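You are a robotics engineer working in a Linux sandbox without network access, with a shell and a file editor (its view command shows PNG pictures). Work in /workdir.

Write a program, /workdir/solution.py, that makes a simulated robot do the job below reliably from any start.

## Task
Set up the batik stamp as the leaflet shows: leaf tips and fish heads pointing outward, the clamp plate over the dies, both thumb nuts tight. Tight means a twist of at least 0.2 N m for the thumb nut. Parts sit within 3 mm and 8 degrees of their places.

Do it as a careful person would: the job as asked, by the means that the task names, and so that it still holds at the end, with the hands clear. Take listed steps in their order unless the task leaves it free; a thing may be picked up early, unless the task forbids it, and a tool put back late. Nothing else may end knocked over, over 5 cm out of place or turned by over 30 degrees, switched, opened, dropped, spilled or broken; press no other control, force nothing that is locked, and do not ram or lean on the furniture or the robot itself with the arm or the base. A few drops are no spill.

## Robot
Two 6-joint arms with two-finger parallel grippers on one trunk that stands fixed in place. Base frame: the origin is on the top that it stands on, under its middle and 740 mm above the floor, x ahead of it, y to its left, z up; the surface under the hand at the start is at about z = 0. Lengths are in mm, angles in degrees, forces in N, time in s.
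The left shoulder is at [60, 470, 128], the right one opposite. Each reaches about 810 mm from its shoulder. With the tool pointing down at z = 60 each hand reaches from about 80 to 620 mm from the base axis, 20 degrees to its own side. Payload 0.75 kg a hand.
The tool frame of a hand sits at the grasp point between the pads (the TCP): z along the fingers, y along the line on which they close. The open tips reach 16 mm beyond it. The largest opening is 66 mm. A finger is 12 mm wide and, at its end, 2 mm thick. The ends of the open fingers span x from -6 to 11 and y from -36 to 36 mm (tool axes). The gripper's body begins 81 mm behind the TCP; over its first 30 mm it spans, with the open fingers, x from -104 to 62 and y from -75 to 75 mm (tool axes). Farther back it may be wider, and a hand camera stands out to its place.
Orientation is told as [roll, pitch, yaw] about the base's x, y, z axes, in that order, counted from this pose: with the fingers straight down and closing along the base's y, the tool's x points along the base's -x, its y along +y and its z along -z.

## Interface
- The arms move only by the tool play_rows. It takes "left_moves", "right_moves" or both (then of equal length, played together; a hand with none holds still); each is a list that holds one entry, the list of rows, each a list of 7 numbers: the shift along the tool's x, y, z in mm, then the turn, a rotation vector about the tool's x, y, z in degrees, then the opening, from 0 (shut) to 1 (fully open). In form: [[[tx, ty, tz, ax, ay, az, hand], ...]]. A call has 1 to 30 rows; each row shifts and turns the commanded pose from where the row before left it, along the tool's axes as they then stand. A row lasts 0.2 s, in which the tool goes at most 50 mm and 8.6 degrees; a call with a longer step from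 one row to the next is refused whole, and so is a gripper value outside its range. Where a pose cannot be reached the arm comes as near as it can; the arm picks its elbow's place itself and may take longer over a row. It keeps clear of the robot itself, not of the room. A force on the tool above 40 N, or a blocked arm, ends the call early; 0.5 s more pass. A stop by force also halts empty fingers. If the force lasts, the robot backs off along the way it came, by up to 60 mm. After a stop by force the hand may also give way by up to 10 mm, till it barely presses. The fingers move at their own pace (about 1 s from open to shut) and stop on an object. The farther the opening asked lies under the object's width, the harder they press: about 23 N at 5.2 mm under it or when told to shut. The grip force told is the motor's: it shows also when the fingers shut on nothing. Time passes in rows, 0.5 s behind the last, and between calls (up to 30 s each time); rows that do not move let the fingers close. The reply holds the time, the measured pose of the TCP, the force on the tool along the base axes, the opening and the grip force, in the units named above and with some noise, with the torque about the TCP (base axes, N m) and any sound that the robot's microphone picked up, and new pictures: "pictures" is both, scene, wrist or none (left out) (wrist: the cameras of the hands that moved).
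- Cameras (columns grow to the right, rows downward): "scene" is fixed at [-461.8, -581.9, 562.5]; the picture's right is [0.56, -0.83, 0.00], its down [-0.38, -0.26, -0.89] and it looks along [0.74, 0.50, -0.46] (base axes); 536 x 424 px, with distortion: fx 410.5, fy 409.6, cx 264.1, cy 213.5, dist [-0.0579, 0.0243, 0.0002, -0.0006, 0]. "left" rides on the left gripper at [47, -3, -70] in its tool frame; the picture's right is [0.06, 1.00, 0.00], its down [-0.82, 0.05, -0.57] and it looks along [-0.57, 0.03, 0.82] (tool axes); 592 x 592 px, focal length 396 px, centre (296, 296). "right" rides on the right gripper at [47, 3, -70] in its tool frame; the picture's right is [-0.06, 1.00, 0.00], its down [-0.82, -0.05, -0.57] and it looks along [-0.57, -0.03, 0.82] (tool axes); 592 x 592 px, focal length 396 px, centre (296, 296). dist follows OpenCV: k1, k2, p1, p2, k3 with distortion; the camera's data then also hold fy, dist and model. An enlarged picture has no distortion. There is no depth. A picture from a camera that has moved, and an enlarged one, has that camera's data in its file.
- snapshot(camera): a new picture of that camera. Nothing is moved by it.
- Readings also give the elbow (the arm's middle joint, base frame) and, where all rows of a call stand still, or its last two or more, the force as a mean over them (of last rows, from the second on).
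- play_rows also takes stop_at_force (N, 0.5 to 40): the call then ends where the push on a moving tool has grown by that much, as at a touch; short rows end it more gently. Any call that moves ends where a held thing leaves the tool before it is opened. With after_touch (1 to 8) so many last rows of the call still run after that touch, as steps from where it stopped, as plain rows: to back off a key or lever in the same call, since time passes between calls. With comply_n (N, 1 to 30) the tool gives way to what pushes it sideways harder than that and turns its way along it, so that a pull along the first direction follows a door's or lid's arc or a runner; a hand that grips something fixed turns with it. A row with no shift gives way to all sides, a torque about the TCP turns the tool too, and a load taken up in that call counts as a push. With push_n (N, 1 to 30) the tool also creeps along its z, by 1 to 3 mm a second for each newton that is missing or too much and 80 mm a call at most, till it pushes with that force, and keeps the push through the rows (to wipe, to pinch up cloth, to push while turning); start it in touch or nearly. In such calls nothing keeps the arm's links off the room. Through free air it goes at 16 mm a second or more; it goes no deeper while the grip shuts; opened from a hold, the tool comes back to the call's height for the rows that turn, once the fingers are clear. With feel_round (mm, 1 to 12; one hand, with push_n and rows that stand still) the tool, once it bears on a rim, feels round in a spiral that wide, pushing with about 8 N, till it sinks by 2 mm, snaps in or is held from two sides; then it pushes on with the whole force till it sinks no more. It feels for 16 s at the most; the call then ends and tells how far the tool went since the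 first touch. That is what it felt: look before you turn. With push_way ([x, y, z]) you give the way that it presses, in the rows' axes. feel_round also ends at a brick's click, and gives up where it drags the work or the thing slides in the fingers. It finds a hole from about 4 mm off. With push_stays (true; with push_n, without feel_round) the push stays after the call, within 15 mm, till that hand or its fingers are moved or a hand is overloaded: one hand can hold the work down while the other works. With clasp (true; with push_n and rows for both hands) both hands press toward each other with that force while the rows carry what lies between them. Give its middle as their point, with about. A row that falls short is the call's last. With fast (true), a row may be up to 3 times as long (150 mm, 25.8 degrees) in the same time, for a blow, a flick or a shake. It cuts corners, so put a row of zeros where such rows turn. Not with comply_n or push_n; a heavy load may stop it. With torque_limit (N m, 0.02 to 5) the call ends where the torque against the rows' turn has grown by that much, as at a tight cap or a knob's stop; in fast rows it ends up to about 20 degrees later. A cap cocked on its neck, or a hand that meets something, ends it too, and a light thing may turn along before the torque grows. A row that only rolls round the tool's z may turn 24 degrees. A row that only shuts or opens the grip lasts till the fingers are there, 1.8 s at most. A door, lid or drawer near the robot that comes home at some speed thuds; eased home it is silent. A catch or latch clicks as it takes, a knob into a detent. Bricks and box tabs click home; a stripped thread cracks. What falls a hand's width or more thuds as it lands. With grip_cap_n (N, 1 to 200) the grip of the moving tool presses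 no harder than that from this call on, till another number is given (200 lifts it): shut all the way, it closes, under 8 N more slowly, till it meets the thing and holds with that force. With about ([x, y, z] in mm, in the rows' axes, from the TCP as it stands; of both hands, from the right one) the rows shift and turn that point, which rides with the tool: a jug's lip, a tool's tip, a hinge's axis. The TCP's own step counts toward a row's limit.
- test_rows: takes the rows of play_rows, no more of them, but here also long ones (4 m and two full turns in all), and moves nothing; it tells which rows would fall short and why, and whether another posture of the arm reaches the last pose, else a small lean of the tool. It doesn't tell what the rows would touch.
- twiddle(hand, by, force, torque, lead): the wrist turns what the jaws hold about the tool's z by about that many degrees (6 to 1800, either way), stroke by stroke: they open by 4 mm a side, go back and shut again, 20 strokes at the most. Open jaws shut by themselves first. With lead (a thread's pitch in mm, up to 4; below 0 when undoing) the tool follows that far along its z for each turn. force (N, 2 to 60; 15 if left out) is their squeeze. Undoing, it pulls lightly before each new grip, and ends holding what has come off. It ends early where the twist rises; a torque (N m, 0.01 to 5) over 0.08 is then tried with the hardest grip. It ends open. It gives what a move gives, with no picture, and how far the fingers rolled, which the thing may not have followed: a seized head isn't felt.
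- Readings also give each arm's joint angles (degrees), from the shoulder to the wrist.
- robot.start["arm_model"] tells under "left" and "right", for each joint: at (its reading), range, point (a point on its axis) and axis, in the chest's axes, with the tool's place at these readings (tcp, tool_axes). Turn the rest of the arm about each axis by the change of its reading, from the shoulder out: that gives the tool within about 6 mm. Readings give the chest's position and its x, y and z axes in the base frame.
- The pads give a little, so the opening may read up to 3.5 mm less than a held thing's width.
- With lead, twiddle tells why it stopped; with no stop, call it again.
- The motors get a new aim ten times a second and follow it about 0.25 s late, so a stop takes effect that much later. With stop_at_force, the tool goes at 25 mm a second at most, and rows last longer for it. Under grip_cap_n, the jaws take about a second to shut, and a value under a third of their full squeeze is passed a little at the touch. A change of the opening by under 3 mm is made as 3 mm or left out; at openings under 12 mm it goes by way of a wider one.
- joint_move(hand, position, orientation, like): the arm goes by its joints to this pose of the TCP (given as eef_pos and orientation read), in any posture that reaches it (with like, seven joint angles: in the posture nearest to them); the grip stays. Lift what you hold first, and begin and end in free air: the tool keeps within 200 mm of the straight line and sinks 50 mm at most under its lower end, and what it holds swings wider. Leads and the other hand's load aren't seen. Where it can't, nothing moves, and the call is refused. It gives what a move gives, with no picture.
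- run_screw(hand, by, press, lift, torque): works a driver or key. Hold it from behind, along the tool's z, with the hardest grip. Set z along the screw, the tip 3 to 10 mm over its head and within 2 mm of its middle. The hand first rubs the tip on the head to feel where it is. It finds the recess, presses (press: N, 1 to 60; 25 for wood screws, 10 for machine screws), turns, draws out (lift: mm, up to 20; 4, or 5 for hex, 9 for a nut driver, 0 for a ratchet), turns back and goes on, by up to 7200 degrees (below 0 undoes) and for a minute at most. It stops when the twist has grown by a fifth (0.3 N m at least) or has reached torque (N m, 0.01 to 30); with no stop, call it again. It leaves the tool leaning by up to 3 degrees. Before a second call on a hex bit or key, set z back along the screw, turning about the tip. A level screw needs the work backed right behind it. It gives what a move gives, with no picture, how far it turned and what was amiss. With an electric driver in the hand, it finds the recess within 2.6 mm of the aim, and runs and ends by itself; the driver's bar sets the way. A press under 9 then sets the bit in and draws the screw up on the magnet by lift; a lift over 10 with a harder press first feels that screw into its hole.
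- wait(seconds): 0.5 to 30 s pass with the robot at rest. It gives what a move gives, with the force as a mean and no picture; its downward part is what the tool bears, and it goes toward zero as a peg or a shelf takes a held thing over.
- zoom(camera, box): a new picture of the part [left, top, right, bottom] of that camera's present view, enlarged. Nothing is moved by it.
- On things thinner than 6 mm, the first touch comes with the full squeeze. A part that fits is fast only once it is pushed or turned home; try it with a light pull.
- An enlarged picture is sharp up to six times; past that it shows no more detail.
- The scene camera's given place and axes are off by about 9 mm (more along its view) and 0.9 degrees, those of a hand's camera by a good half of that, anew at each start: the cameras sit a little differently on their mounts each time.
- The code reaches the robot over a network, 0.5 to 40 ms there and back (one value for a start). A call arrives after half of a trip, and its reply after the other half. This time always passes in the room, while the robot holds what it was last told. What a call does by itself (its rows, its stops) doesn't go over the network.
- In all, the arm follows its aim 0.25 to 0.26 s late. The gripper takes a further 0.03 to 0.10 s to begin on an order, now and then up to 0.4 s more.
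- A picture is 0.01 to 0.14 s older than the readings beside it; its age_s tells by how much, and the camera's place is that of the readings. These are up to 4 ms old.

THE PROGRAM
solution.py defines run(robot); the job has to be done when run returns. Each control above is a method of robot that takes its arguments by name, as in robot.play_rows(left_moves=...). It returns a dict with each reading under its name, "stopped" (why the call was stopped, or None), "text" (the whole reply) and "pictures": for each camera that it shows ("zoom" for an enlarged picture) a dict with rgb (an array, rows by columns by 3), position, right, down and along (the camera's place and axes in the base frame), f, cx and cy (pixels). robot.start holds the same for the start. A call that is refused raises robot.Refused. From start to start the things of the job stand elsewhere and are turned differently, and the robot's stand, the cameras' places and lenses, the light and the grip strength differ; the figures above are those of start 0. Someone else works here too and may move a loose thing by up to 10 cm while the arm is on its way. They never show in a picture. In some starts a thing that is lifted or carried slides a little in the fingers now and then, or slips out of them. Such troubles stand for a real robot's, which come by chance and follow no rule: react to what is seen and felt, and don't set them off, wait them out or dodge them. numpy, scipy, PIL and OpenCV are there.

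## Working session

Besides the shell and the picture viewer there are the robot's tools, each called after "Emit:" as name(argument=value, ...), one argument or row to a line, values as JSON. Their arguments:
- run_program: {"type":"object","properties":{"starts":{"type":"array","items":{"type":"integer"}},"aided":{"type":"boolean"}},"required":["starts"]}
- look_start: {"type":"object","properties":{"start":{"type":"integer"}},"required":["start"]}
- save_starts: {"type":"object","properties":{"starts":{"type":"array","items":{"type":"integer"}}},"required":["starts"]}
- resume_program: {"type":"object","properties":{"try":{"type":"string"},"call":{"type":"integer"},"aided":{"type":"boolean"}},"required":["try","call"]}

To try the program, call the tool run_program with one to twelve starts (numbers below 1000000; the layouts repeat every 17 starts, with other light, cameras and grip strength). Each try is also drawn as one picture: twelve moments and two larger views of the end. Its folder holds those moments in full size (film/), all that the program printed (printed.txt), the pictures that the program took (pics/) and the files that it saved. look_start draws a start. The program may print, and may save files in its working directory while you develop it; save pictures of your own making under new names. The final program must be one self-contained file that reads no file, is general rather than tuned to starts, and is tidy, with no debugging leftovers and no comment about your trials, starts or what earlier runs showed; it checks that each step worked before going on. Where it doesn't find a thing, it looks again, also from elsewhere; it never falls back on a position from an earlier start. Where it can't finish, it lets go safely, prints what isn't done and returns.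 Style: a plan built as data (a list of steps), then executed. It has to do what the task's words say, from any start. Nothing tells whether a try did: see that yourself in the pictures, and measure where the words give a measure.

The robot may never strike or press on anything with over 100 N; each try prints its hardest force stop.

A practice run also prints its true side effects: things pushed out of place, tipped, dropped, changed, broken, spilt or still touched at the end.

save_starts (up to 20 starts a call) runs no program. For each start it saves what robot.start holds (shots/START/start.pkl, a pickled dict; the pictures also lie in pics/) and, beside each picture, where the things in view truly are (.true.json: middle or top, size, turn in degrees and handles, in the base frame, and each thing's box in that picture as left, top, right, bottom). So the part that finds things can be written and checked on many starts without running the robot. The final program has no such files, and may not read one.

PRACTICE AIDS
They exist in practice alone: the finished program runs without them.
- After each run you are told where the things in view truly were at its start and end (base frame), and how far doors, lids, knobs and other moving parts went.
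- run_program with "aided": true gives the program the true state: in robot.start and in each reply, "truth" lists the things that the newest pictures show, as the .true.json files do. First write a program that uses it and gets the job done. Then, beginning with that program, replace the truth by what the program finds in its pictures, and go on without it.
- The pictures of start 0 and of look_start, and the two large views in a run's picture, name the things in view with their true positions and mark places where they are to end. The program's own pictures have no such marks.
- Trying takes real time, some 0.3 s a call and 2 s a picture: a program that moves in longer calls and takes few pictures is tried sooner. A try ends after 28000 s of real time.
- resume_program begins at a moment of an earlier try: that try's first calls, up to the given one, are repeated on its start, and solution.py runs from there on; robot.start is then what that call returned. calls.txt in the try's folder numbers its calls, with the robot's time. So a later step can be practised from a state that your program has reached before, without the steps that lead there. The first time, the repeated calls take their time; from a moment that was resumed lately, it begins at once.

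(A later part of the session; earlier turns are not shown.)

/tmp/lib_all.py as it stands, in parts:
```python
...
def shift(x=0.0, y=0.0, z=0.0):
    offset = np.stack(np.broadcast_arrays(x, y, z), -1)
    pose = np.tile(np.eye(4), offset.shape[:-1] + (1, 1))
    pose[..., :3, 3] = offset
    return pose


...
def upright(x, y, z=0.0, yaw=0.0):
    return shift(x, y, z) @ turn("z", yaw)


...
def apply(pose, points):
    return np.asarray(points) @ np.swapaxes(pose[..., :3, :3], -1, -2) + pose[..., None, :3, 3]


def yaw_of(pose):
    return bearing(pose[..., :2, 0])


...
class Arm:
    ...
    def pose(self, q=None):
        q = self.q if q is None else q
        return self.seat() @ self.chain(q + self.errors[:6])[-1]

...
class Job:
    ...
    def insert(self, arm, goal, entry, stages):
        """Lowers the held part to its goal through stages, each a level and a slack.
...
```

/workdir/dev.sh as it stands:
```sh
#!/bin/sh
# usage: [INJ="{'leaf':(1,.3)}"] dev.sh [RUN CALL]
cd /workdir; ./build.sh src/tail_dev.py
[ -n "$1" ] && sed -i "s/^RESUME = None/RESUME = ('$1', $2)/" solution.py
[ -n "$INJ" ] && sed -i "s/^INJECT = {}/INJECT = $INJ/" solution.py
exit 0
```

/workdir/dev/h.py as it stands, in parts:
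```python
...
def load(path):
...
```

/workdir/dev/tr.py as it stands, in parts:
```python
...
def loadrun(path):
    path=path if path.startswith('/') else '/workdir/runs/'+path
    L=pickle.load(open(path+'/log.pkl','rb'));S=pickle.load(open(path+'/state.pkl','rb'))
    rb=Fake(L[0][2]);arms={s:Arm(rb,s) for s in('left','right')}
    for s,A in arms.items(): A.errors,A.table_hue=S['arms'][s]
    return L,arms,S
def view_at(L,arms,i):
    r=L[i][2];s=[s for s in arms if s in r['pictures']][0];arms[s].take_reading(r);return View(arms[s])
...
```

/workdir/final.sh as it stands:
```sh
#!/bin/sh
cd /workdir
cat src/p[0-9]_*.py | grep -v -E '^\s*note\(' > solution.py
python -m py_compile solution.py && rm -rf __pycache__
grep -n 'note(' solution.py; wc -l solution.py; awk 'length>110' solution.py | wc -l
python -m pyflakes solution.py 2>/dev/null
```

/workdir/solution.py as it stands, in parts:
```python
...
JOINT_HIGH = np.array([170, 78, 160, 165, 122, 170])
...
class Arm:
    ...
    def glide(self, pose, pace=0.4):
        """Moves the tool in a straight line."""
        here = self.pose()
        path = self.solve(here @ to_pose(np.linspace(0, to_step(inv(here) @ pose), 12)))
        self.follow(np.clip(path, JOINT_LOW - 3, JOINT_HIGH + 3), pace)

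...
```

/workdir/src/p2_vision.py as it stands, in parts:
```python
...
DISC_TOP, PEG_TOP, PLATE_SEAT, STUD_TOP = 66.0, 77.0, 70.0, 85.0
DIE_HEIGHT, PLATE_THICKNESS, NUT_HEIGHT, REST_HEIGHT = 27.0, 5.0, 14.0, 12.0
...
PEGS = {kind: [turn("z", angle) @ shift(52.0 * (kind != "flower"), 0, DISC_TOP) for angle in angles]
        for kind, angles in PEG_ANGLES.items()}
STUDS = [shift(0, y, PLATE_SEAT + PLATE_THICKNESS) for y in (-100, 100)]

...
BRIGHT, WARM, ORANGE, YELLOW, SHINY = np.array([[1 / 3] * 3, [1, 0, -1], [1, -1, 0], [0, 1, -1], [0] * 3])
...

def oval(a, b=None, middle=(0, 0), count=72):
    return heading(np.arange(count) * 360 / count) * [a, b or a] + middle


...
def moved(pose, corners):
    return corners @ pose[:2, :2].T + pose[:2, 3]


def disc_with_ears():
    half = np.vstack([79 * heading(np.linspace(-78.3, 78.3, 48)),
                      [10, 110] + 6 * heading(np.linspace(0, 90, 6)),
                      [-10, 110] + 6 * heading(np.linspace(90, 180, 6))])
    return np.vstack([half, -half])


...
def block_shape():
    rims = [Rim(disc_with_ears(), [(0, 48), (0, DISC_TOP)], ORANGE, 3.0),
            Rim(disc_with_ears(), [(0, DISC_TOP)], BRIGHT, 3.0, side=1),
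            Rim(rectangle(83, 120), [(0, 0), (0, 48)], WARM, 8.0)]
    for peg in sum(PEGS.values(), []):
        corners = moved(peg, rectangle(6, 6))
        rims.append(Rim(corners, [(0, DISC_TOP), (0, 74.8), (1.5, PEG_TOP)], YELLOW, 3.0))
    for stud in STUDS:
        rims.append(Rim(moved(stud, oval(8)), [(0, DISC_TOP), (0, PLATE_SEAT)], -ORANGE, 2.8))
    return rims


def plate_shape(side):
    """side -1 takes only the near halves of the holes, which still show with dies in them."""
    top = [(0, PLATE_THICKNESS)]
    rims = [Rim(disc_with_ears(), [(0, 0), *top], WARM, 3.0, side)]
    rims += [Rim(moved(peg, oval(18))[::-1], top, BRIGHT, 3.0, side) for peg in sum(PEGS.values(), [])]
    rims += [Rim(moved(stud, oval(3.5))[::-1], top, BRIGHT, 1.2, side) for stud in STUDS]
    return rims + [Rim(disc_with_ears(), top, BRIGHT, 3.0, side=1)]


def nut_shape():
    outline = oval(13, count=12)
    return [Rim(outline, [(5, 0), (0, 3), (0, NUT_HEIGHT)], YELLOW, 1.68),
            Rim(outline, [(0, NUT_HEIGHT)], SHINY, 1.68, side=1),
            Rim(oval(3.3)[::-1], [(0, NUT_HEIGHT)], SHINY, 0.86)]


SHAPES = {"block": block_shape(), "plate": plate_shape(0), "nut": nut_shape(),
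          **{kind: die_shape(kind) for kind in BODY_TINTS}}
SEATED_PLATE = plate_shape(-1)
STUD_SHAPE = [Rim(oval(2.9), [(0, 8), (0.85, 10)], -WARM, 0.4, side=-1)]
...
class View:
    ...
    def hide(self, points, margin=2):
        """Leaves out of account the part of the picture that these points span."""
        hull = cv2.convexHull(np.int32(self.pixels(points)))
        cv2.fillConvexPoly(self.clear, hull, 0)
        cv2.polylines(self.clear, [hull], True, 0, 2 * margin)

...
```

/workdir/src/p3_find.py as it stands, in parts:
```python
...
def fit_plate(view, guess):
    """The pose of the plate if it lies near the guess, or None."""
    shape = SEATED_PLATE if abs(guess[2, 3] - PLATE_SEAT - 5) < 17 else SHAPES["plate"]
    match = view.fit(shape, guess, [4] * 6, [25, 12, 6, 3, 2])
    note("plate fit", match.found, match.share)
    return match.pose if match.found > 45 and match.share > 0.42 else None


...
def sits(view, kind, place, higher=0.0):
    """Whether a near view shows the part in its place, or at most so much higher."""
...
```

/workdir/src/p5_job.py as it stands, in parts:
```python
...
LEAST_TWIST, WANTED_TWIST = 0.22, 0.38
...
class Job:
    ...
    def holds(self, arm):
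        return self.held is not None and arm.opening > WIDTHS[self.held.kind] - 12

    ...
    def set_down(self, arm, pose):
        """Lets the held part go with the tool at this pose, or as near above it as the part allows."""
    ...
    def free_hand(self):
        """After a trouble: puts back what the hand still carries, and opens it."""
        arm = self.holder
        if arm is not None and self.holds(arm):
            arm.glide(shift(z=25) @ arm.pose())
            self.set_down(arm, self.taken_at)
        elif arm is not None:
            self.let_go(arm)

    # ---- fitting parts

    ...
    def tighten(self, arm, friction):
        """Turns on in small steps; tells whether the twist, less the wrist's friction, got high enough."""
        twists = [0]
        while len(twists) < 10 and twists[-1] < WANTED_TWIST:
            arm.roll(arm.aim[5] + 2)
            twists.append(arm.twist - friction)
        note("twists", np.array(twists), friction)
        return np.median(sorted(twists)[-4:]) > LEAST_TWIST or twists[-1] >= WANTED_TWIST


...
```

```bash
cd /workdir && python - <<'E'
def sub(p,a,b,n=1):
    s=open(p).read();assert s.count(a)==n,(p,a,s.count(a));open(p,'w').write(s.replace(a,b))
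sub('src/p2_vision.py','sum(PEGS.values(), [])','ALL_PEGS',2)
sub('src/p4_bench.py','sum(PEGS.values(), [])','ALL_PEGS',2)
sub('src/p2_vision.py','''STUDS = [''','''ALL_PEGS = np.concatenate(list(PEGS.values()))
STUDS = [''')
sub('src/p2_vision.py','''def oval(a, b=None''','''class RimAmongDies(Rim):
    """A rim of the seated plate, less what the dies hide."""

    def seen_from(self, eye):
        rows = super().seen_from(eye)
        shares = np.array([6, 11, 16])[:, None, None] / (eye[2] - PLATE_THICKNESS)
        sights = rows[:, :2] + shares * (eye[:2] - rows[:, :2])
        return rows[norm(sights[:, :, None] - ALL_PEGS[:, :2, 3], axis=-1).min((0, 2)) > 16.5]


def oval(a, b=None''')
s=open('src/p2_vision.py').read();a=s.index('def plate_shape');b=s.index('def nut_shape')
s=s[:a]+'''def plate_shape(seated):
    """Of a seated plate's holes, only the near halves show."""
    rim, side, top = (RimAmongDies if seated else Rim), -seated, [(0, PLATE_THICKNESS)]
    rims = [rim(disc_with_ears(), [(0, 0), *top], WARM, 3.0, side)]
    rims += [rim(moved(peg, oval(18))[::-1], top, BRIGHT, 3.0, side) for peg in ALL_PEGS]
    rims += [rim(moved(stud, oval(3.5))[::-1], top, BRIGHT, 1.2, side) for stud in STUDS]
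    return rims + [rim(disc_with_ears(), top, BRIGHT, 3.0, side=1)]


'''+s[b:]
s=s.replace('plate_shape(0)','plate_shape(seated=False)').replace('plate_shape(-1)','plate_shape(seated=True)')
open('src/p2_vision.py','w').write(s)
sub('src/p3_find.py','match.found > 45 and match.share > 0.42','match.found > 45 and match.share > 0.45')
E
cat > /tmp/s9.py <<'E'
import sys,glob,re; sys.path.insert(0,'/workdir/dev')
from tr import *
Q=[];LIB.note=lambda *a:Q.append(a)
for p in sorted(glob.glob('/workdir/runs/03[45]*/log.pkl')):
    L,arms,S=loadrun(p[:-8]);N=open(p[:-8]+'/notes.txt').read().split('\n');B=S['block'];out=[]
    for l in N:
        m=re.match(r'(\d+) hold plate \S+ \[[^\]]*\] \[([^\]]*)\]',l)
        if m:
            v=view_at(L,arms,int(m.group(1)));c=apply(v.arm.pose(),[np.array(m.group(2).split(),float)])[0]
            if norm(c[:2]-B[:2,3])<8:
                g=upright(*c,yaw_of(B));r=fit_plate(v,g);out.append('z%.0f %d/%.2f d%.1f'%(c[2],Q[-1][1],Q[-1][2],-1 if r is None else norm(r[:3,3]-c)))
        m=re.match(r'(\d+) sits plate',l)
        if m:
            v=view_at(L,arms,int(m.group(1)));ok=sits(v,'plate',B@shift(z=PLATE_SEAT));out.append('| %s %d/%.2f %s'%(ok,Q[-2][1],Q[-2][2],Q[-1][2].round(1)))
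    print(p[22:26],*out);del L
E
python /tmp/s9.py
```

```text
t44/ z138 186/0.74 d0.0 z100 199/0.79 d0.0 z90 55/0.71 d0.2 z101 181/0.77 d0.0 z82 59/0.77 d0.1 z81 54/0.72 d0.1 z97 182/0.77 d0.1 z99 186/0.78 d0.0 z134 189/0.75 d0.0 z99 203/0.81 d0.0 z74 70/0.75 d0.1 z97 201/0.80 d0.1 z99 198/0.79 d0.1 z72 66/0.71 d0.1 | True 171/0.75 [-0.4 -1.2  0.8 -0.3 -0.  -0.3]
t45/ z133 183/0.70 d0.0 z100 195/0.75 d0.0 z72 64/0.75 d0.0 | True 165/0.77 [-1.2 -1.   1.  -0.3  0.  -0.3]
t46/ z133 152/0.58 d0.3 z99 173/0.66 d0.0 z72 62/0.73 d0.2 | True 162/0.72 [-1.1 -1.2  1.  -0.4 -0.  -0. ]
t47/ z135 180/0.66 d0.0 z99 199/0.73 d0.0 z71 61/0.69 d0.0 | True 183/0.81 [-0.7 -1.4  0.6 -0.3  0.1 -0. ]
t48/ z138 173/0.67 d0.0 z98 195/0.75 d0.0 z72 63/0.73 d0.0 | True 170/0.78 [-0.6 -1.3  0.8 -0.3  0.  -0.1]
t51/ z134 158/0.64 d0.0 z100 155/0.63 d0.0 z73 59/0.74 d0.7 | True 151/0.75 [-0.5 -1.5  1.4 -0.4 -0.  -0.1]
t53/ z133 175/0.67 d0.0 z101 183/0.70 d0.0 z72 60/0.69 d0.2 | True 160/0.74 [-1.1 -0.7  1.  -0.4 -0.  -0.2]
t54/ z135 186/0.69 d0.1 z100 197/0.73 d0.1 z72 63/0.72 d0.1 | True 173/0.77 [-0.8 -1.4  0.9 -0.3  0.3  0.1]
t43/ z139 170/0.67 d0.1 z100 187/0.75 d0.0 z84 70/0.84 d0.1 z73 64/0.74 d0.4 | True 161/0.74 [-0.9 -1.7  1.4 -0.4 -0.1 -0.4]
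t49/ z133 180/0.68 d0.0 z99 189/0.71 d0.0 z84 67/0.78 d0.2 z71 66/0.77 d0.3 | True 185/0.78 [-0.5 -1.3  1.1 -0.4 -0.  -0. ]
t50/ z132 166/0.67 d0.0 z101 181/0.74 d0.1 z85 65/0.81 d0.1 z73 59/0.73 d0.1 | True 155/0.75 [-0.3 -1.4  1.2 -0.4 -0.1 -0.3]
t52/ z135 163/0.64 d0.0 z100 177/0.70 d0.0 z85 69/0.84 d0.2 z73 60/0.72 d0.1 | True 162/0.77 [-0.7 -0.5  0.9 -0.3  0.1 -0.1]
```

```bash
cd /workdir && INJ="{'leaf':(1,.25),'fish':(1,.25),'nut':(1,.25),'plate':(1,.25),'stroke':(1,.15)}" ./dev.sh; grep -n "^INJECT" solution.py
```

```text
1589:INJECT = {'leaf':(1,.25),'fish':(1,.25),'nut':(1,.25),'plate':(1,.25),'stroke':(1,.15)}
```

Emit:
run_program(
  starts=[37,41,42,45,48],
  aided=true,
)

```text
start 37: the program ran to its end; ended at 1171 s after 560 calls; force stops 0; side effects: none; picture: runs/039_start37/film.png
truly, at the start (base frame, mm): flower die middle [122.0, 93.0, 14.0], turned 111.0 degrees; leaf die middle [361.0, -25.0, 14.0], turned -21.0 degrees; fish die middle [319.0, 105.0, 14.0], turned -77.0 degrees; leaf die middle [12.0, 127.0, 14.0], turned 46.0 degrees; fish die middle [342.0, 269.0, 14.0], turned -35.0 degrees; leaf die middle [367.0, 174.0, 14.0], turned -80.0 degrees; fish die middle [92.0, 322.0, 14.0], turned -116.0 degrees; clamp plate middle [277.0, -416.0, 15.0], turned -70.0 degrees; thumb nut middle [373.0, -130.0, 7.0], turned 102.0 degrees; star die middle [200.0, 236.0, 14.0], turned -80.0 degrees; plate rest middle [277.0, -416.0, 6.0], turned -70.0 degrees; star die middle [202.0, 94.0, 14.0], turned -50.0 degrees
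truly, at the end (base frame, mm): flower die middle [175.0, -100.0, 79.0], turned 179.0 degrees; leaf die middle [149.0, -145.0, 79.0], turned 150.0 degrees; fish die middle [123.0, -100.0, 79.0], turned 90.0 degrees; leaf die middle [227.0, -101.0, 79.0], turned -90.0 degrees; fish die middle [201.0, -55.0, 79.0], turned -30.0 degrees; leaf die middle [149.0, -55.0, 79.0], turned 30.0 degrees; fish die middle [200.0, -145.0, 79.0], turned -150.0 degrees; clamp plate middle [175.0, -101.0, 72.0], turned -90.0 degrees; thumb nut middle [175.0, 0.0, 82.0], turned 63.0 degrees; plate rest middle [277.0, -416.0, 6.0], turned -70.0 degrees; star die middle [200.0, 236.0, 14.0], turned -80.0 degrees; stamp block middle [175.0, -100.0, 45.0], turned -90.0 degrees; star die middle [204.0, 94.0, 14.0], turned -52.0 degrees
Trouble with the step 'fit the leaf dies': the leaf is not in the fingers.
Trouble with the step 'fit the fish dies': the fish is not in the fingers.
Trouble with the step 'fit the clamp plate': the plate is not in the fingers.
Trouble with the step 'fit and tighten the thumb nuts': the nut is not in the fingers.
Trouble with the step 'fit and tighten the thumb nuts': injected stroke trouble.
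The stamp is set up.
calls 561 cpu 59

start 41: the program ran to its end; ended at 1082 s after 538 calls; force stops 0; side effects: none; picture: runs/039_start41/film.png
truly, at the start (base frame, mm): flower die middle [360.0, 105.0, 14.0], turned 109.0 degrees; leaf die middle [340.0, 255.0, 14.0], turned -31.0 degrees; fish die middle [59.0, -160.0, 14.0], turned -149.0 degrees; leaf die middle [55.0, 120.0, 14.0], turned -162.0 degrees; fish die middle [124.0, 290.0, 14.0], turned -62.0 degrees; leaf die middle [359.0, -5.0, 14.0], turned 45.0 degrees; fish die middle [135.0, 91.0, 14.0], turned -16.0 degrees; clamp plate middle [299.0, -427.0, 15.0], turned -108.0 degrees; thumb nut middle [374.0, -149.0, 7.0], turned 96.0 degrees; thumb nut middle [378.0, -258.0, 7.0], turned 26.0 degrees; stamp block middle [225.0, -100.0, 45.0], turned -90.0 degrees; star die middle [252.0, 94.0, 14.0], turned -50.0 degrees; star die middle [250.0, 236.0, 14.0], turned -80.0 degrees; leaflet middle [578.0, 28.0, 133.0], turned -79.0 degrees; plate rest middle [299.0, -427.0, 6.0], turned -108.0 degrees
truly, at the end (base frame, mm): flower die middle [225.0, -101.0, 79.0], turned 90.0 degrees; leaf die middle [199.0, -56.0, 79.0], turned 30.0 degrees; fish die middle [173.0, -100.0, 79.0], turned 90.0 degrees; leaf die middle [277.0, -101.0, 79.0], turned -90.0 degrees; fish die middle [251.0, -56.0, 79.0], turned -30.0 degrees; leaf die middle [198.0, -145.0, 79.0], turned 149.0 degrees; fish die middle [250.0, -146.0, 79.0], turned -151.0 degrees; clamp plate middle [225.0, -101.0, 72.0], turned 89.0 degrees; thumb nut middle [226.0, 0.0, 82.0], turned 61.0 degrees; thumb nut middle [224.0, -200.0, 82.0], turned 5.0 degrees; plate rest middle [299.0, -427.0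, 6.0], turned -108.0 degrees; star die middle [250.0, 236.0, 14.0], turned -80.0 degrees; stamp block middle [225.0, -100.0, 45.0], turned -90.0 degrees; star die middle [252.0, 94.0, 14.0], turned -50.0 degrees
Trouble with the step 'fit the leaf dies': the leaf is not in the fingers.
Trouble with the step 'fit the fish dies': the fish is not in the fingers.
Trouble with the step 'fit the clamp plate': the plate is not in the fingers.
Trouble with the step 'fit the clamp plate': the right arm was stopped: stopped in row 6 (right hand): the held thing left the tool; the commanded pose is now the measured one.
Trouble with the step 'fit and tighten the thumb nuts': the nut is not in the fingers.
The stamp is set up.
calls 539 cpu 43

start 42: the program ran to its end; ended at 1546 s after 737 calls; force stops 0; side effects: none; picture: runs/039_start42/film.png
truly, at the start (base frame, mm): flower die middle [289.0, 173.0, 14.0], turned -71.0 degrees; leaf die middle [155.0, 172.0, 14.0], turned -71.0 degrees; fish die middle [323.0, -174.0, 14.0], turned -100.0 degrees; leaf die middle [306.0, 63.0, 14.0], turned -62.0 degrees; fish die middle [368.0, -69.0, 14.0], turned 95.0 degrees; leaf die middle [386.0, 307.0, 14.0], turned -110.0 degrees; fish die middle [32.0, 294.0, 14.0], turned -157.0 degrees; clamp plate middle [243.0, -399.0, 15.0], turned -93.0 degrees; thumb nut middle [91.0, -293.0, 7.0], turned 12.0 degrees; thumb nut middle [373.0, -286.0, 7.0], turned -73.0 degrees; stamp block middle [175.0, -100.0, 45.0], turned -90.0 degrees; star die middle [202.0, 94.0, 14.0], turned -50.0 degrees; leaflet middle [528.0, -12.0, 133.0], turned -97.0 degrees; star die middle [200.0, 236.0, 14.0], turned -80.0 degrees; plate rest middle [243.0, -399.0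, 6.0], turned -93.0 degrees
truly, at the end (base frame, mm): flower die middle [175.0, -101.0, 79.0], turned -91.0 degrees; leaf die middle [149.0, -145.0, 79.0], turned 149.0 degrees; fish die middle [123.0, -100.0, 79.0], turned 89.0 degrees; leaf die middle [227.0, -101.0, 79.0], turned -91.0 degrees; fish die middle [201.0, -146.0, 79.0], turned -151.0 degrees; leaf die middle [149.0, -55.0, 79.0], turned 29.0 degrees; fish die middle [201.0, -56.0, 79.0], turned -31.0 degrees; clamp plate middle [175.0, -101.0, 72.0], turned 89.0 degrees; thumb nut middle [176.0, 0.0, 82.0], turned 5.0 degrees; thumb nut middle [174.0, -200.0, 82.0], turned -117.0 degrees; plate rest middle [243.0, -399.0, 6.0], turned -93.0 degrees; star die middle [200.0, 236.0, 14.0], turned -80.0 degrees; stamp block middle [175.0, -100.0, 45.0], turned -91.0 degrees; star die middle [202.0, 94.0, 14.0], turned -50.0 degrees
Trouble with the step 'fit the leaf dies': the leaf is not in the fingers.
Trouble with the step 'fit the leaf dies': the left arm was stopped: stopped in row 6 (left hand): the held thing left the tool; the commanded pose is now the measured one.
Trouble with the step 'fit the fish dies': the fish is not in the fingers.
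Trouble with the step 'fit the clamp plate': the plate is not in the fingers.
Trouble with the step 'fit and tighten the thumb nuts': the nut is not in the fingers.
The stamp is set up.
calls 738 cpu 77

start 45: the program ran to its end; ended at 1070 s after 522 calls; force stops 0; side effects: none; picture: runs/039_start45/film.png
truly, at the start (base frame, mm): flower die middle [393.0, -110.0, 14.0], turned 111.0 degrees; leaf die middle [345.0, 271.0, 14.0], turned 51.0 degrees; fish die middle [90.0, -97.0, 14.0], turned -57.0 degrees; leaf die middle [99.0, 269.0, 14.0], turned 58.0 degrees; fish die middle [152.0, 147.0, 14.0], turned 79.0 degrees; leaf die middle [347.0, 150.0, 14.0], turned -13.0 degrees; fish die middle [179.0, 285.0, 14.0], turned 45.0 degrees; clamp plate middle [297.0, -387.0, 15.0], turned -107.0 degrees; thumb nut middle [133.0, -215.0, 7.0], turned -131.0 degrees; stamp block middle [225.0, -50.0, 45.0], turned -90.0 degrees; star die middle [252.0, 144.0, 14.0], turned -50.0 degrees; leaflet middle [548.0, -50.0, 133.0], turned -91.0 degrees; star die middle [250.0, 286.0, 14.0], turned -80.0 degrees; plate rest middle [297.0, -387.0, 6.0], turned -107.0 degrees
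truly, at the end (base frame, mm): flower die middle [225.0, -50.0, 79.0], turned 89.0 degrees; leaf die middle [200.0, -5.0, 79.0], turned 30.0 degrees; fish die middle [250.0, -96.0, 79.0], turned -151.0 degrees; leaf die middle [277.0, -51.0, 79.0], turned -91.0 degrees; fish die middle [173.0, -50.0, 79.0], turned 89.0 degrees; leaf die middle [198.0, -95.0, 79.0], turned 149.0 degrees; fish die middle [252.0, -6.0, 79.0], turned -31.0 degrees; clamp plate middle [225.0, -51.0, 72.0], turned -91.0 degrees; thumb nut middle [226.0, 50.0, 82.0], turned -146.0 degrees; thumb nut middle [224.0, -150.0, 82.0], turned -116.0 degrees; plate rest middle [297.0, -387.0, 6.0], turned -107.0 degrees; star die middle [250.0, 286.0, 14.0], turned -80.0 degrees; stamp block middle [225.0, -50.0, 45.0], turned -91.0 degrees
Trouble with the step 'fit the leaf dies': the leaf is not in the fingers.
Trouble with the step 'fit the clamp plate': the plate is not in the fingers.
Trouble with the step 'fit and tighten the thumb nuts': the nut is not in the fingers.
Trouble with the step 'fit and tighten the thumb nuts': injected stroke trouble.
The stamp is set up.
calls 523 cpu 52

start 48: the program ran to its end; ended at 1216 s after 604 calls; force stops 0; side effects: none; picture: runs/039_start48/film.png
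truly, at the start (base frame, mm): flower die middle [508.0, 304.0, 14.0], turned -97.0 degrees; leaf die middle [486.0, 231.0, 14.0], turned 117.0 degrees; fish die middle [407.0, 47.0, 14.0], turned 33.0 degrees; leaf die middle [116.0, 198.0, 14.0], turned -99.0 degrees; fish die middle [426.0, -96.0, 14.0], turned 64.0 degrees; leaf die middle [187.0, 108.0, 14.0], turned -88.0 degrees; fish die middle [397.0, 191.0, 14.0], turned 172.0 degrees; clamp plate middle [378.0, -345.0, 15.0], turned -77.0 degrees; thumb nut middle [33.0, -194.0, 7.0], turned -143.0 degrees; stamp block middle [275.0, -50.0, 45.0], turned -90.0 degrees; star die middle [302.0, 144.0, 14.0], turned -50.0 degrees; star die middle [300.0, 286.0, 14.0], turned -80.0 degrees; leaflet middle [633.0, -63.0, 133.0], turned -85.0 degrees; plate rest middle [378.0, -345.0, 6.0], turned -77.0 degrees
truly, at the end (base frame, mm): flower die middle [275.0, -50.0, 79.0], turned -90.0 degrees; leaf die middle [250.0, -4.0, 79.0], turned 29.0 degrees; fish die middle [223.0, -49.0, 79.0], turned 89.0 degrees; leaf die middle [249.0, -94.0, 79.0], turned 149.0 degrees; fish die middle [301.0, -95.0, 79.0], turned -150.0 degrees; leaf die middle [327.0, -50.0, 79.0], turned -90.0 degrees; fish die middle [301.0, -5.0, 79.0], turned -31.0 degrees; clamp plate middle [275.0, -50.0, 72.0], turned -91.0 degrees; thumb nut middle [276.0, 50.0, 82.0], turned 129.0 degrees; thumb nut middle [274.0, -150.0, 82.0], turned -52.0 degrees; star die middle [300.0, 286.0, 14.0], turned -80.0 degrees; plate rest middle [377.0, -345.0, 6.0], turned -77.0 degrees; star die middle [302.0, 144.0, 14.0], turned -50.0 degrees; stamp block middle [275.0, -50.0, 45.0], turned -91.0 degrees
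Trouble with the step 'fit the leaf dies': the leaf is not in the fingers.
Trouble with the step 'fit the fish dies': the fish is not in the fingers.
Trouble with the step 'fit the clamp plate': the plate is not in the fingers.
Trouble with the step 'fit and tighten the thumb nuts': the nut is not in the fingers.
Trouble with the step 'fit and tighten the thumb nuts': injected stroke trouble.
Trouble with the step 'fit and tighten the thumb nuts': the right arm was stopped: stopped in row 1 (right hand): the held thing left the tool; the commanded pose is now the measured one.
The stamp is set up.
calls 605 cpu 62
```

```bash
cd /workdir; grep -H -E "TROUBLE|twists|sits nut" runs/039*/notes.txt | grep -v -E "moved|not in the fingers" | sed 's/runs.039_start//; s/.notes.txt//' | cut -c1-150; python - <<'E'
import pickle
L=pickle.load(open('/workdir/runs/039_start37/log.pkl','rb'))
print([(i,t['centre']) for i,(n,k,r) in enumerate(L) if i>480 and not isinstance(r,str) and r.get('pictures') for t in r.get('truth',[]) if t['name']=='thumb nut'][-6:])
E
```

```text
37:90 TROUBLE inject leaf 2 6 [367.09 173.38  22.02]
37:191 TROUBLE inject fish 11 22 [111.11 309.32  59.54]
37:243 TROUBLE rescue fish [ 39.1  111.48  16.37] 102.45 [ 40.   120.    10.12] 30.45
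37:358 TROUBLE inject plate 5 24 [ 311.71 -505.45   64.38]
37:405 TROUBLE inject nut 2 6 [ 295.04 -151.57   19.7 ]
37:457 TROUBLE injected stroke trouble
37:466 sits nut [-0.58 -0.61  1.23 -0.27  0.3  -9.17]
37:496 twists [0.   0.21 0.37 0.33 0.46] 0.06
37:499 sits nut [-0.64 -0.12  0.02  0.19 -0.12  3.32]
37:556 twists [0.   0.24 0.32 0.34 0.36 0.41] 0.08
37:559 sits nut [-1.1   0.55 -0.02  0.17 -0.34  3.42]
41:97 TROUBLE inject leaf 1 4 [195.   -55.12 136.44]
41:196 TROUBLE inject fish 7 18 [128.19 292.08  65.48]
41:322 TROUBLE inject plate 1 6 [ 259.65 -511.59   22.64]
41:342 TROUBLE the right arm was stopped: stopped in row 6 (right hand): the held thing left the tool; the commanded pose is now the measured one
41:384 TROUBLE inject nut 0 6 [ 370.27 -259.72   19.88]
41:446 twists [0.   0.24 0.3  0.35 0.41] 0.05
41:449 sits nut [-0.28  0.04  0.41 -0.   -0.23  4.46]
41:534 twists [0.   0.3  0.3  0.32 0.32 0.36 0.39] 0.07
41:537 sits nut [-0.56 -0.4   0.63  0.21 -0.63  1.14]
42:96 TROUBLE inject leaf 1 6 [387.3  315.23  22.65]
42:139 TROUBLE the left arm was stopped: stopped in row 6 (left hand): the held thing left the tool; the commanded pose is now the measured one
42:241 TROUBLE inject fish 1 4 [206.61 -45.31 129.12]
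42:264 TROUBLE rescue fish [147.06  -4.87  64.71] 134.53 [120.    80.    33.16] 134.53
42:291 TROUBLE rescue fish [120.45  75.98  18.59] 158.99 [120.    80.    28.31] 110.99
42:320 TROUBLE rescue fish [92.16 83.55 18.48] 156.01 [100.    80.    19.85] 84.01
42:349 TROUBLE rescue fish [84.94 78.02 16.48] 102.58 [100.    80.    25.36] 102.58
42:378 TROUBLE rescue fish [141.14  82.13  19.33] 158.18 [140.   100.    19.92] 86.18
42:406 TROUBLE rescue fish [155.44  98.2   17.52] 101.55 [140.   100.     9.84] 29.55
42:524 TROUBLE inject plate 3 6 [ 255.55 -305.55   23.64]
42:584 TROUBLE inject nut 2 9 [  99.78 -290.75   61.73]
42:666 twists [0.   0.23 0.22 0.33 0.25 0.26 0.17 0.25 0.09 0.11] 0.07
42:669 sits nut [-0.63 -0.24 -0.42 -0.77  0.33  4.21]
42:733 twists [0.   0.06 0.24 0.27 0.28 0.3  0.34 0.34 0.33 0.27] 0.07
42:736 sits nut [ 0.82  0.17 -0.87  0.12 -0.06  5.42]
45:95 TROUBLE inject leaf 0 6 [345.   268.02  23.  ]
45:253 TROUBLE inject fish 0 3 [251.89 -91.83  95.57]
45:277 TROUBLE inject plate 1 5 [ 226.72 -141.59  110.08]
45:297 TROUBLE inject nut 4 10 [  63.85 -328.43   55.84]
45:350 TROUBLE rescue nut [  96.17 -297.02   12.58] 91.72 [ 100.   -300.      4.31] 19.72
45:418 TROUBLE injected stroke trouble
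45:427 sits nut [ -0.64  -0.51  -1.26  -0.55   0.07 -14.22]
45:450 twists [0.   0.2  0.28 0.32 0.28 0.3  0.33 0.32 0.33 0.27] 0.07
45:453 sits nut [-1.11 -0.36  0.5   0.36  0.11  3.88]
45:518 twists [0.   0.23 0.3  0.26 0.33 0.28 0.33 0.34 0.29 0.26] 0.07
45:521 sits nut [0.32 0.16 0.1  0.56 0.04 4.24]
48:97 TROUBLE inject leaf 2 6 [489.8  230.66  21.01]
48:191 TROUBLE inject fish 6 26 [396.5  176.41  56.9 ]
48:298 TROUBLE inject plate 1 5 [ 274.96 -139.51  147.89]
48:322 TROUBLE inject nut 8 14 [  30.67 -191.65   60.16]
48:378 TROUBLE injected stroke trouble
48:387 sits nut [-0.7  -0.    3.    0.31 -0.08 13.38]
48:435 twists [0.   0.21 0.22 0.25 0.26 0.06 0.1  0.08 0.12 0.23] 0.08
48:438 sits nut [-0.25  0.43  0.36 -0.08 -0.67  6.53]
48:449 TROUBLE the right arm was stopped: stopped in row 1 (right hand): the held thing left the tool; the commanded pose is now the measured one
48:476 TROUBLE rescue nut [ 144.14 -107.72    7.  ] 180.00 [ 140.   -100.     16.48] 108.00
48:506 TROUBLE rescue nut [ 141.84 -100.09   12.5 ] 82.63 [ 140.   -100.      7.26] 34.63
48:600 twists [0.   0.21 0.28 0.26 0.25 0.26 0.31 0.28 0.25 0.25] 0.08
48:603 sits nut [-0.28 -0.28  0.26  0.01  0.5   8.76]
[(508, [374.0, -129.0, 44.0]), (510, [175.0, -1.0, 148.0]), (511, [175.0, -1.0, 148.0]), (514, [176.0, -1.0, 99.0]), (517, [175.0, 0.0, 88.0]), (559, [175.0, 0.0, 82.0])]
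```

```bash
cd /workdir && python - <<'E'
import pickle
L=pickle.load(open('/workdir/runs/039_start37/log.pkl','rb'))
print([(i,t['centre']) for i,(n,k,r) in enumerate(L) if 495<i<506 and not isinstance(r,str) and r.get('pictures') for t in r.get('truth',[]) if t['name']=='thumb nut'])
def sub(p,a,b,n=1):
    s=open(p).read();assert s.count(a)==n,(p,a,s.count(a));open(p,'w').write(s.replace(a,b))
sub('src/p5_job.py','while len(twists) < 10 and twists[-1] < WANTED_TWIST:','while len(twists) < 18 and twists[-1] < WANTED_TWIST and arm.aim[5] < JOINT_HIGH[5] - 2:')
E
./final.sh; python - <<'E'
import ast,re,collections
s=open('/workdir/solution.py').read();t=ast.parse(s)
loads=collections.Counter([n.id for n in ast.walk(t) if isinstance(n,ast.Name) and isinstance(n.ctx,ast.Load)]+[n.attr for n in ast.walk(t) if isinstance(n,ast.Attribute) and isinstance(n.ctx,ast.Load)])
defs=set([n.name for n in ast.walk(t) if isinstance(n,(ast.FunctionDef,ast.ClassDef))]+[n.id for n in ast.walk(t) if isinstance(n,ast.Name) and isinstance(n.ctx,ast.Store)]+[n.attr for n in ast.walk(t) if isinstance(n,ast.Attribute) and isinstance(n.ctx,ast.Store)]+[a.asname or a.name for n in ast.walk(t) if isinstance(n,(ast.Import,ast.ImportFrom)) for a in n.names])
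print('unused',sorted(d for d in defs if not loads[d]))
for f in ast.walk(t):
    if isinstance(f,ast.FunctionDef):
        l={n.id for n in ast.walk(f) if isinstance(n,ast.Name) and isinstance(n.ctx,ast.Load)}
        u=[a.arg for a in f.args.args if a.arg not in l]+[n.id for n in ast.walk(f) if isinstance(n,ast.Name) and isinstance(n.ctx,ast.Store) and n.id not in l and n.id!='_']
        if u: print(f.name,u)
E
grep -n -E "open\(|pickle|truth|note\(" solution.py; grep -n "#" solution.py | cut -c1-140
```

```text
[(499, [174.0, -200.0, 82.0]), (499, [373.0, -130.0, 7.0]), (501, [373.0, -130.0, 7.0])]
1564 solution.py
0
unused ['_', '__init__']
seen_from ['self']
station ['self']
tighten ['self']
21:# ---------------------------------------------------------------- geometry
90:# ---------------------------------------------------------------- the arms
98:# A dying wiggle of the aims, which frees the joints from their friction.
102:# Expected size of an arm's errors: joint zeros, camera mount, seat on the table.
290:# ---------------------------------------------------------------- shapes of the parts
300:# Weights on the logarithms of red, green and blue; each is high on the inner side of an edge.
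301:# Shiny metal may be lighter or darker: any change of colour counts there.
307:# Logarithms of red and of blue over green, less those of the table.
376:# Middle lines of the copper strips; tips and heads point along x.
442:# Cross sections at both ends of a finger: z, least and greatest x, thickness.
446:# ---------------------------------------------------------------- seeing
588:# ---------------------------------------------------------------- finding things
825:# ---------------------------------------------------------------- keeping clear
827:# The widest cross section of a finger, given as in FINGER.
829:# The hand behind its fingers, as spheres in the tool's frame: x, y, z, radius.
832:# The robot refuses aims that bring these spheres round its hand near its own body.
1015:# ---------------------------------------------------------------- choosing grips
1121:# ---------------------------------------------------------------- the job
1125:# Roll of the wrist, distance and lean of the tool for the calibrating views of the block.
1128:# How far a part may have swung about the line between the pads.
1132:# A part is lined up this high over its pegs: at first straight over them, then a little aside.
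1143:    # ---- getting about
1193:    # ---- getting to know the table
1286:    # ---- taking parts and setting them down
1395:    # ---- fitting parts
1535:# ---------------------------------------------------------------- the plan
```

```bash
cd /workdir && python - <<'E'
def sub(p,a,b,n=1):
    s=open(p).read();assert s.count(a)==n,(p,a,s.count(a));open(p,'w').write(s.replace(a,b))
sub('src/p5_job.py','''        """After a trouble: puts back what the hand still carries, and opens it."""
        arm = self.holder
        if arm is not None and self.holds(arm):
            arm.glide(shift(z=25) @ arm.pose())
            self.set_down(arm, self.taken_at)
''','''        """After a trouble: puts back what the hand still carries, and opens it.

        Where that fails, the next try lets go a little higher."""
        arm = self.holder
        if arm is not None and self.holds(arm):
            pose, self.taken_at = self.taken_at, shift(z=5) @ self.taken_at
            arm.glide(shift(z=25) @ arm.pose())
            self.set_down(arm, pose)
''')
E
./final.sh; cp solution.py /tmp/final_v2.py; tail -60 solution.py
```

```text
1567 solution.py
0
                return True
        return False

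    def screw_down(self, arm):
        """Turns the gripped nut down its stud, stroke by stroke, until it is tight."""
        frictions = []
        for _ in range(12):
            if arm.opening < WIDTHS["nut"] - 4:
                raise Trouble("the nut has left the fingers")
            free = arm.roll(STROKE, 12, torque_limit=0.15)
            if not free and frictions and self.tighten(arm, np.mean(frictions)):
                return
            arm.set_jaws(WIDTHS["nut"] + JAW_PLAY)
            arm.keep_height(SCREWING_HEIGHT, 2.5)
            if not arm.roll(-STROKE):
                raise Trouble("the open fingers caught on something")
            frictions.append(abs(arm.twist))
            arm.keep_height(SCREWING_HEIGHT, 2.5)
            arm.set_jaws(0)
        raise Trouble("the nut does not get tight")

    def tighten(self, arm, friction):
        """Turns on in small steps; tells whether the twist, less the wrist's friction, got high enough."""
        twists = [0]
        while len(twists) < 18 and twists[-1] < WANTED_TWIST and arm.aim[5] < JOINT_HIGH[5] - 2:
            arm.roll(arm.aim[5] + 2)
            twists.append(arm.twist - friction)
        return np.median(sorted(twists)[-4:]) > LEAST_TWIST or twists[-1] >= WANTED_TWIST


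# ---------------------------------------------------------------- the plan

PLAN = [("find the stamp block", Job.get_bearings, ()),
        ("fit the flower die", Job.fit_all, ("flower", TILTS, Job.fit_die)),
        ("fit the leaf dies", Job.fit_all, ("leaf", TILTS, Job.fit_die)),
        ("fit the fish dies", Job.fit_all, ("fish", TILTS, Job.fit_die)),
        ("fit the clamp plate", Job.fit_all, ("plate", TILTS, Job.fit_plate)),
        ("fit and tighten the thumb nuts", Job.fit_all, ("nut", [0], Job.fit_nut))]
LAST_STEP = ("clear the hands", Job.clear_hands, ())


def carry_out(job, name, action, arguments):
    """Tries a step, emptying the hand after each trouble; tells whether it got done."""
    for _ in range(ATTEMPTS):
        try:
            job.free_hand()
            action(job, *arguments)
            return True
        except (Trouble, ValueError, LookupError, cv2.error) as trouble:
            print(f"Trouble with the step '{name}': {trouble}.")
    return False


def run(robot):
    job, steps = Job(robot), list(PLAN)
    while steps and carry_out(job, *steps[0]):
        steps.pop(0)
    if not carry_out(job, *LAST_STEP):
        steps.append(LAST_STEP)
    print("Not done: " + "; ".join(step[0] for step in steps) + "." if steps else "The stamp is set up.")
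```

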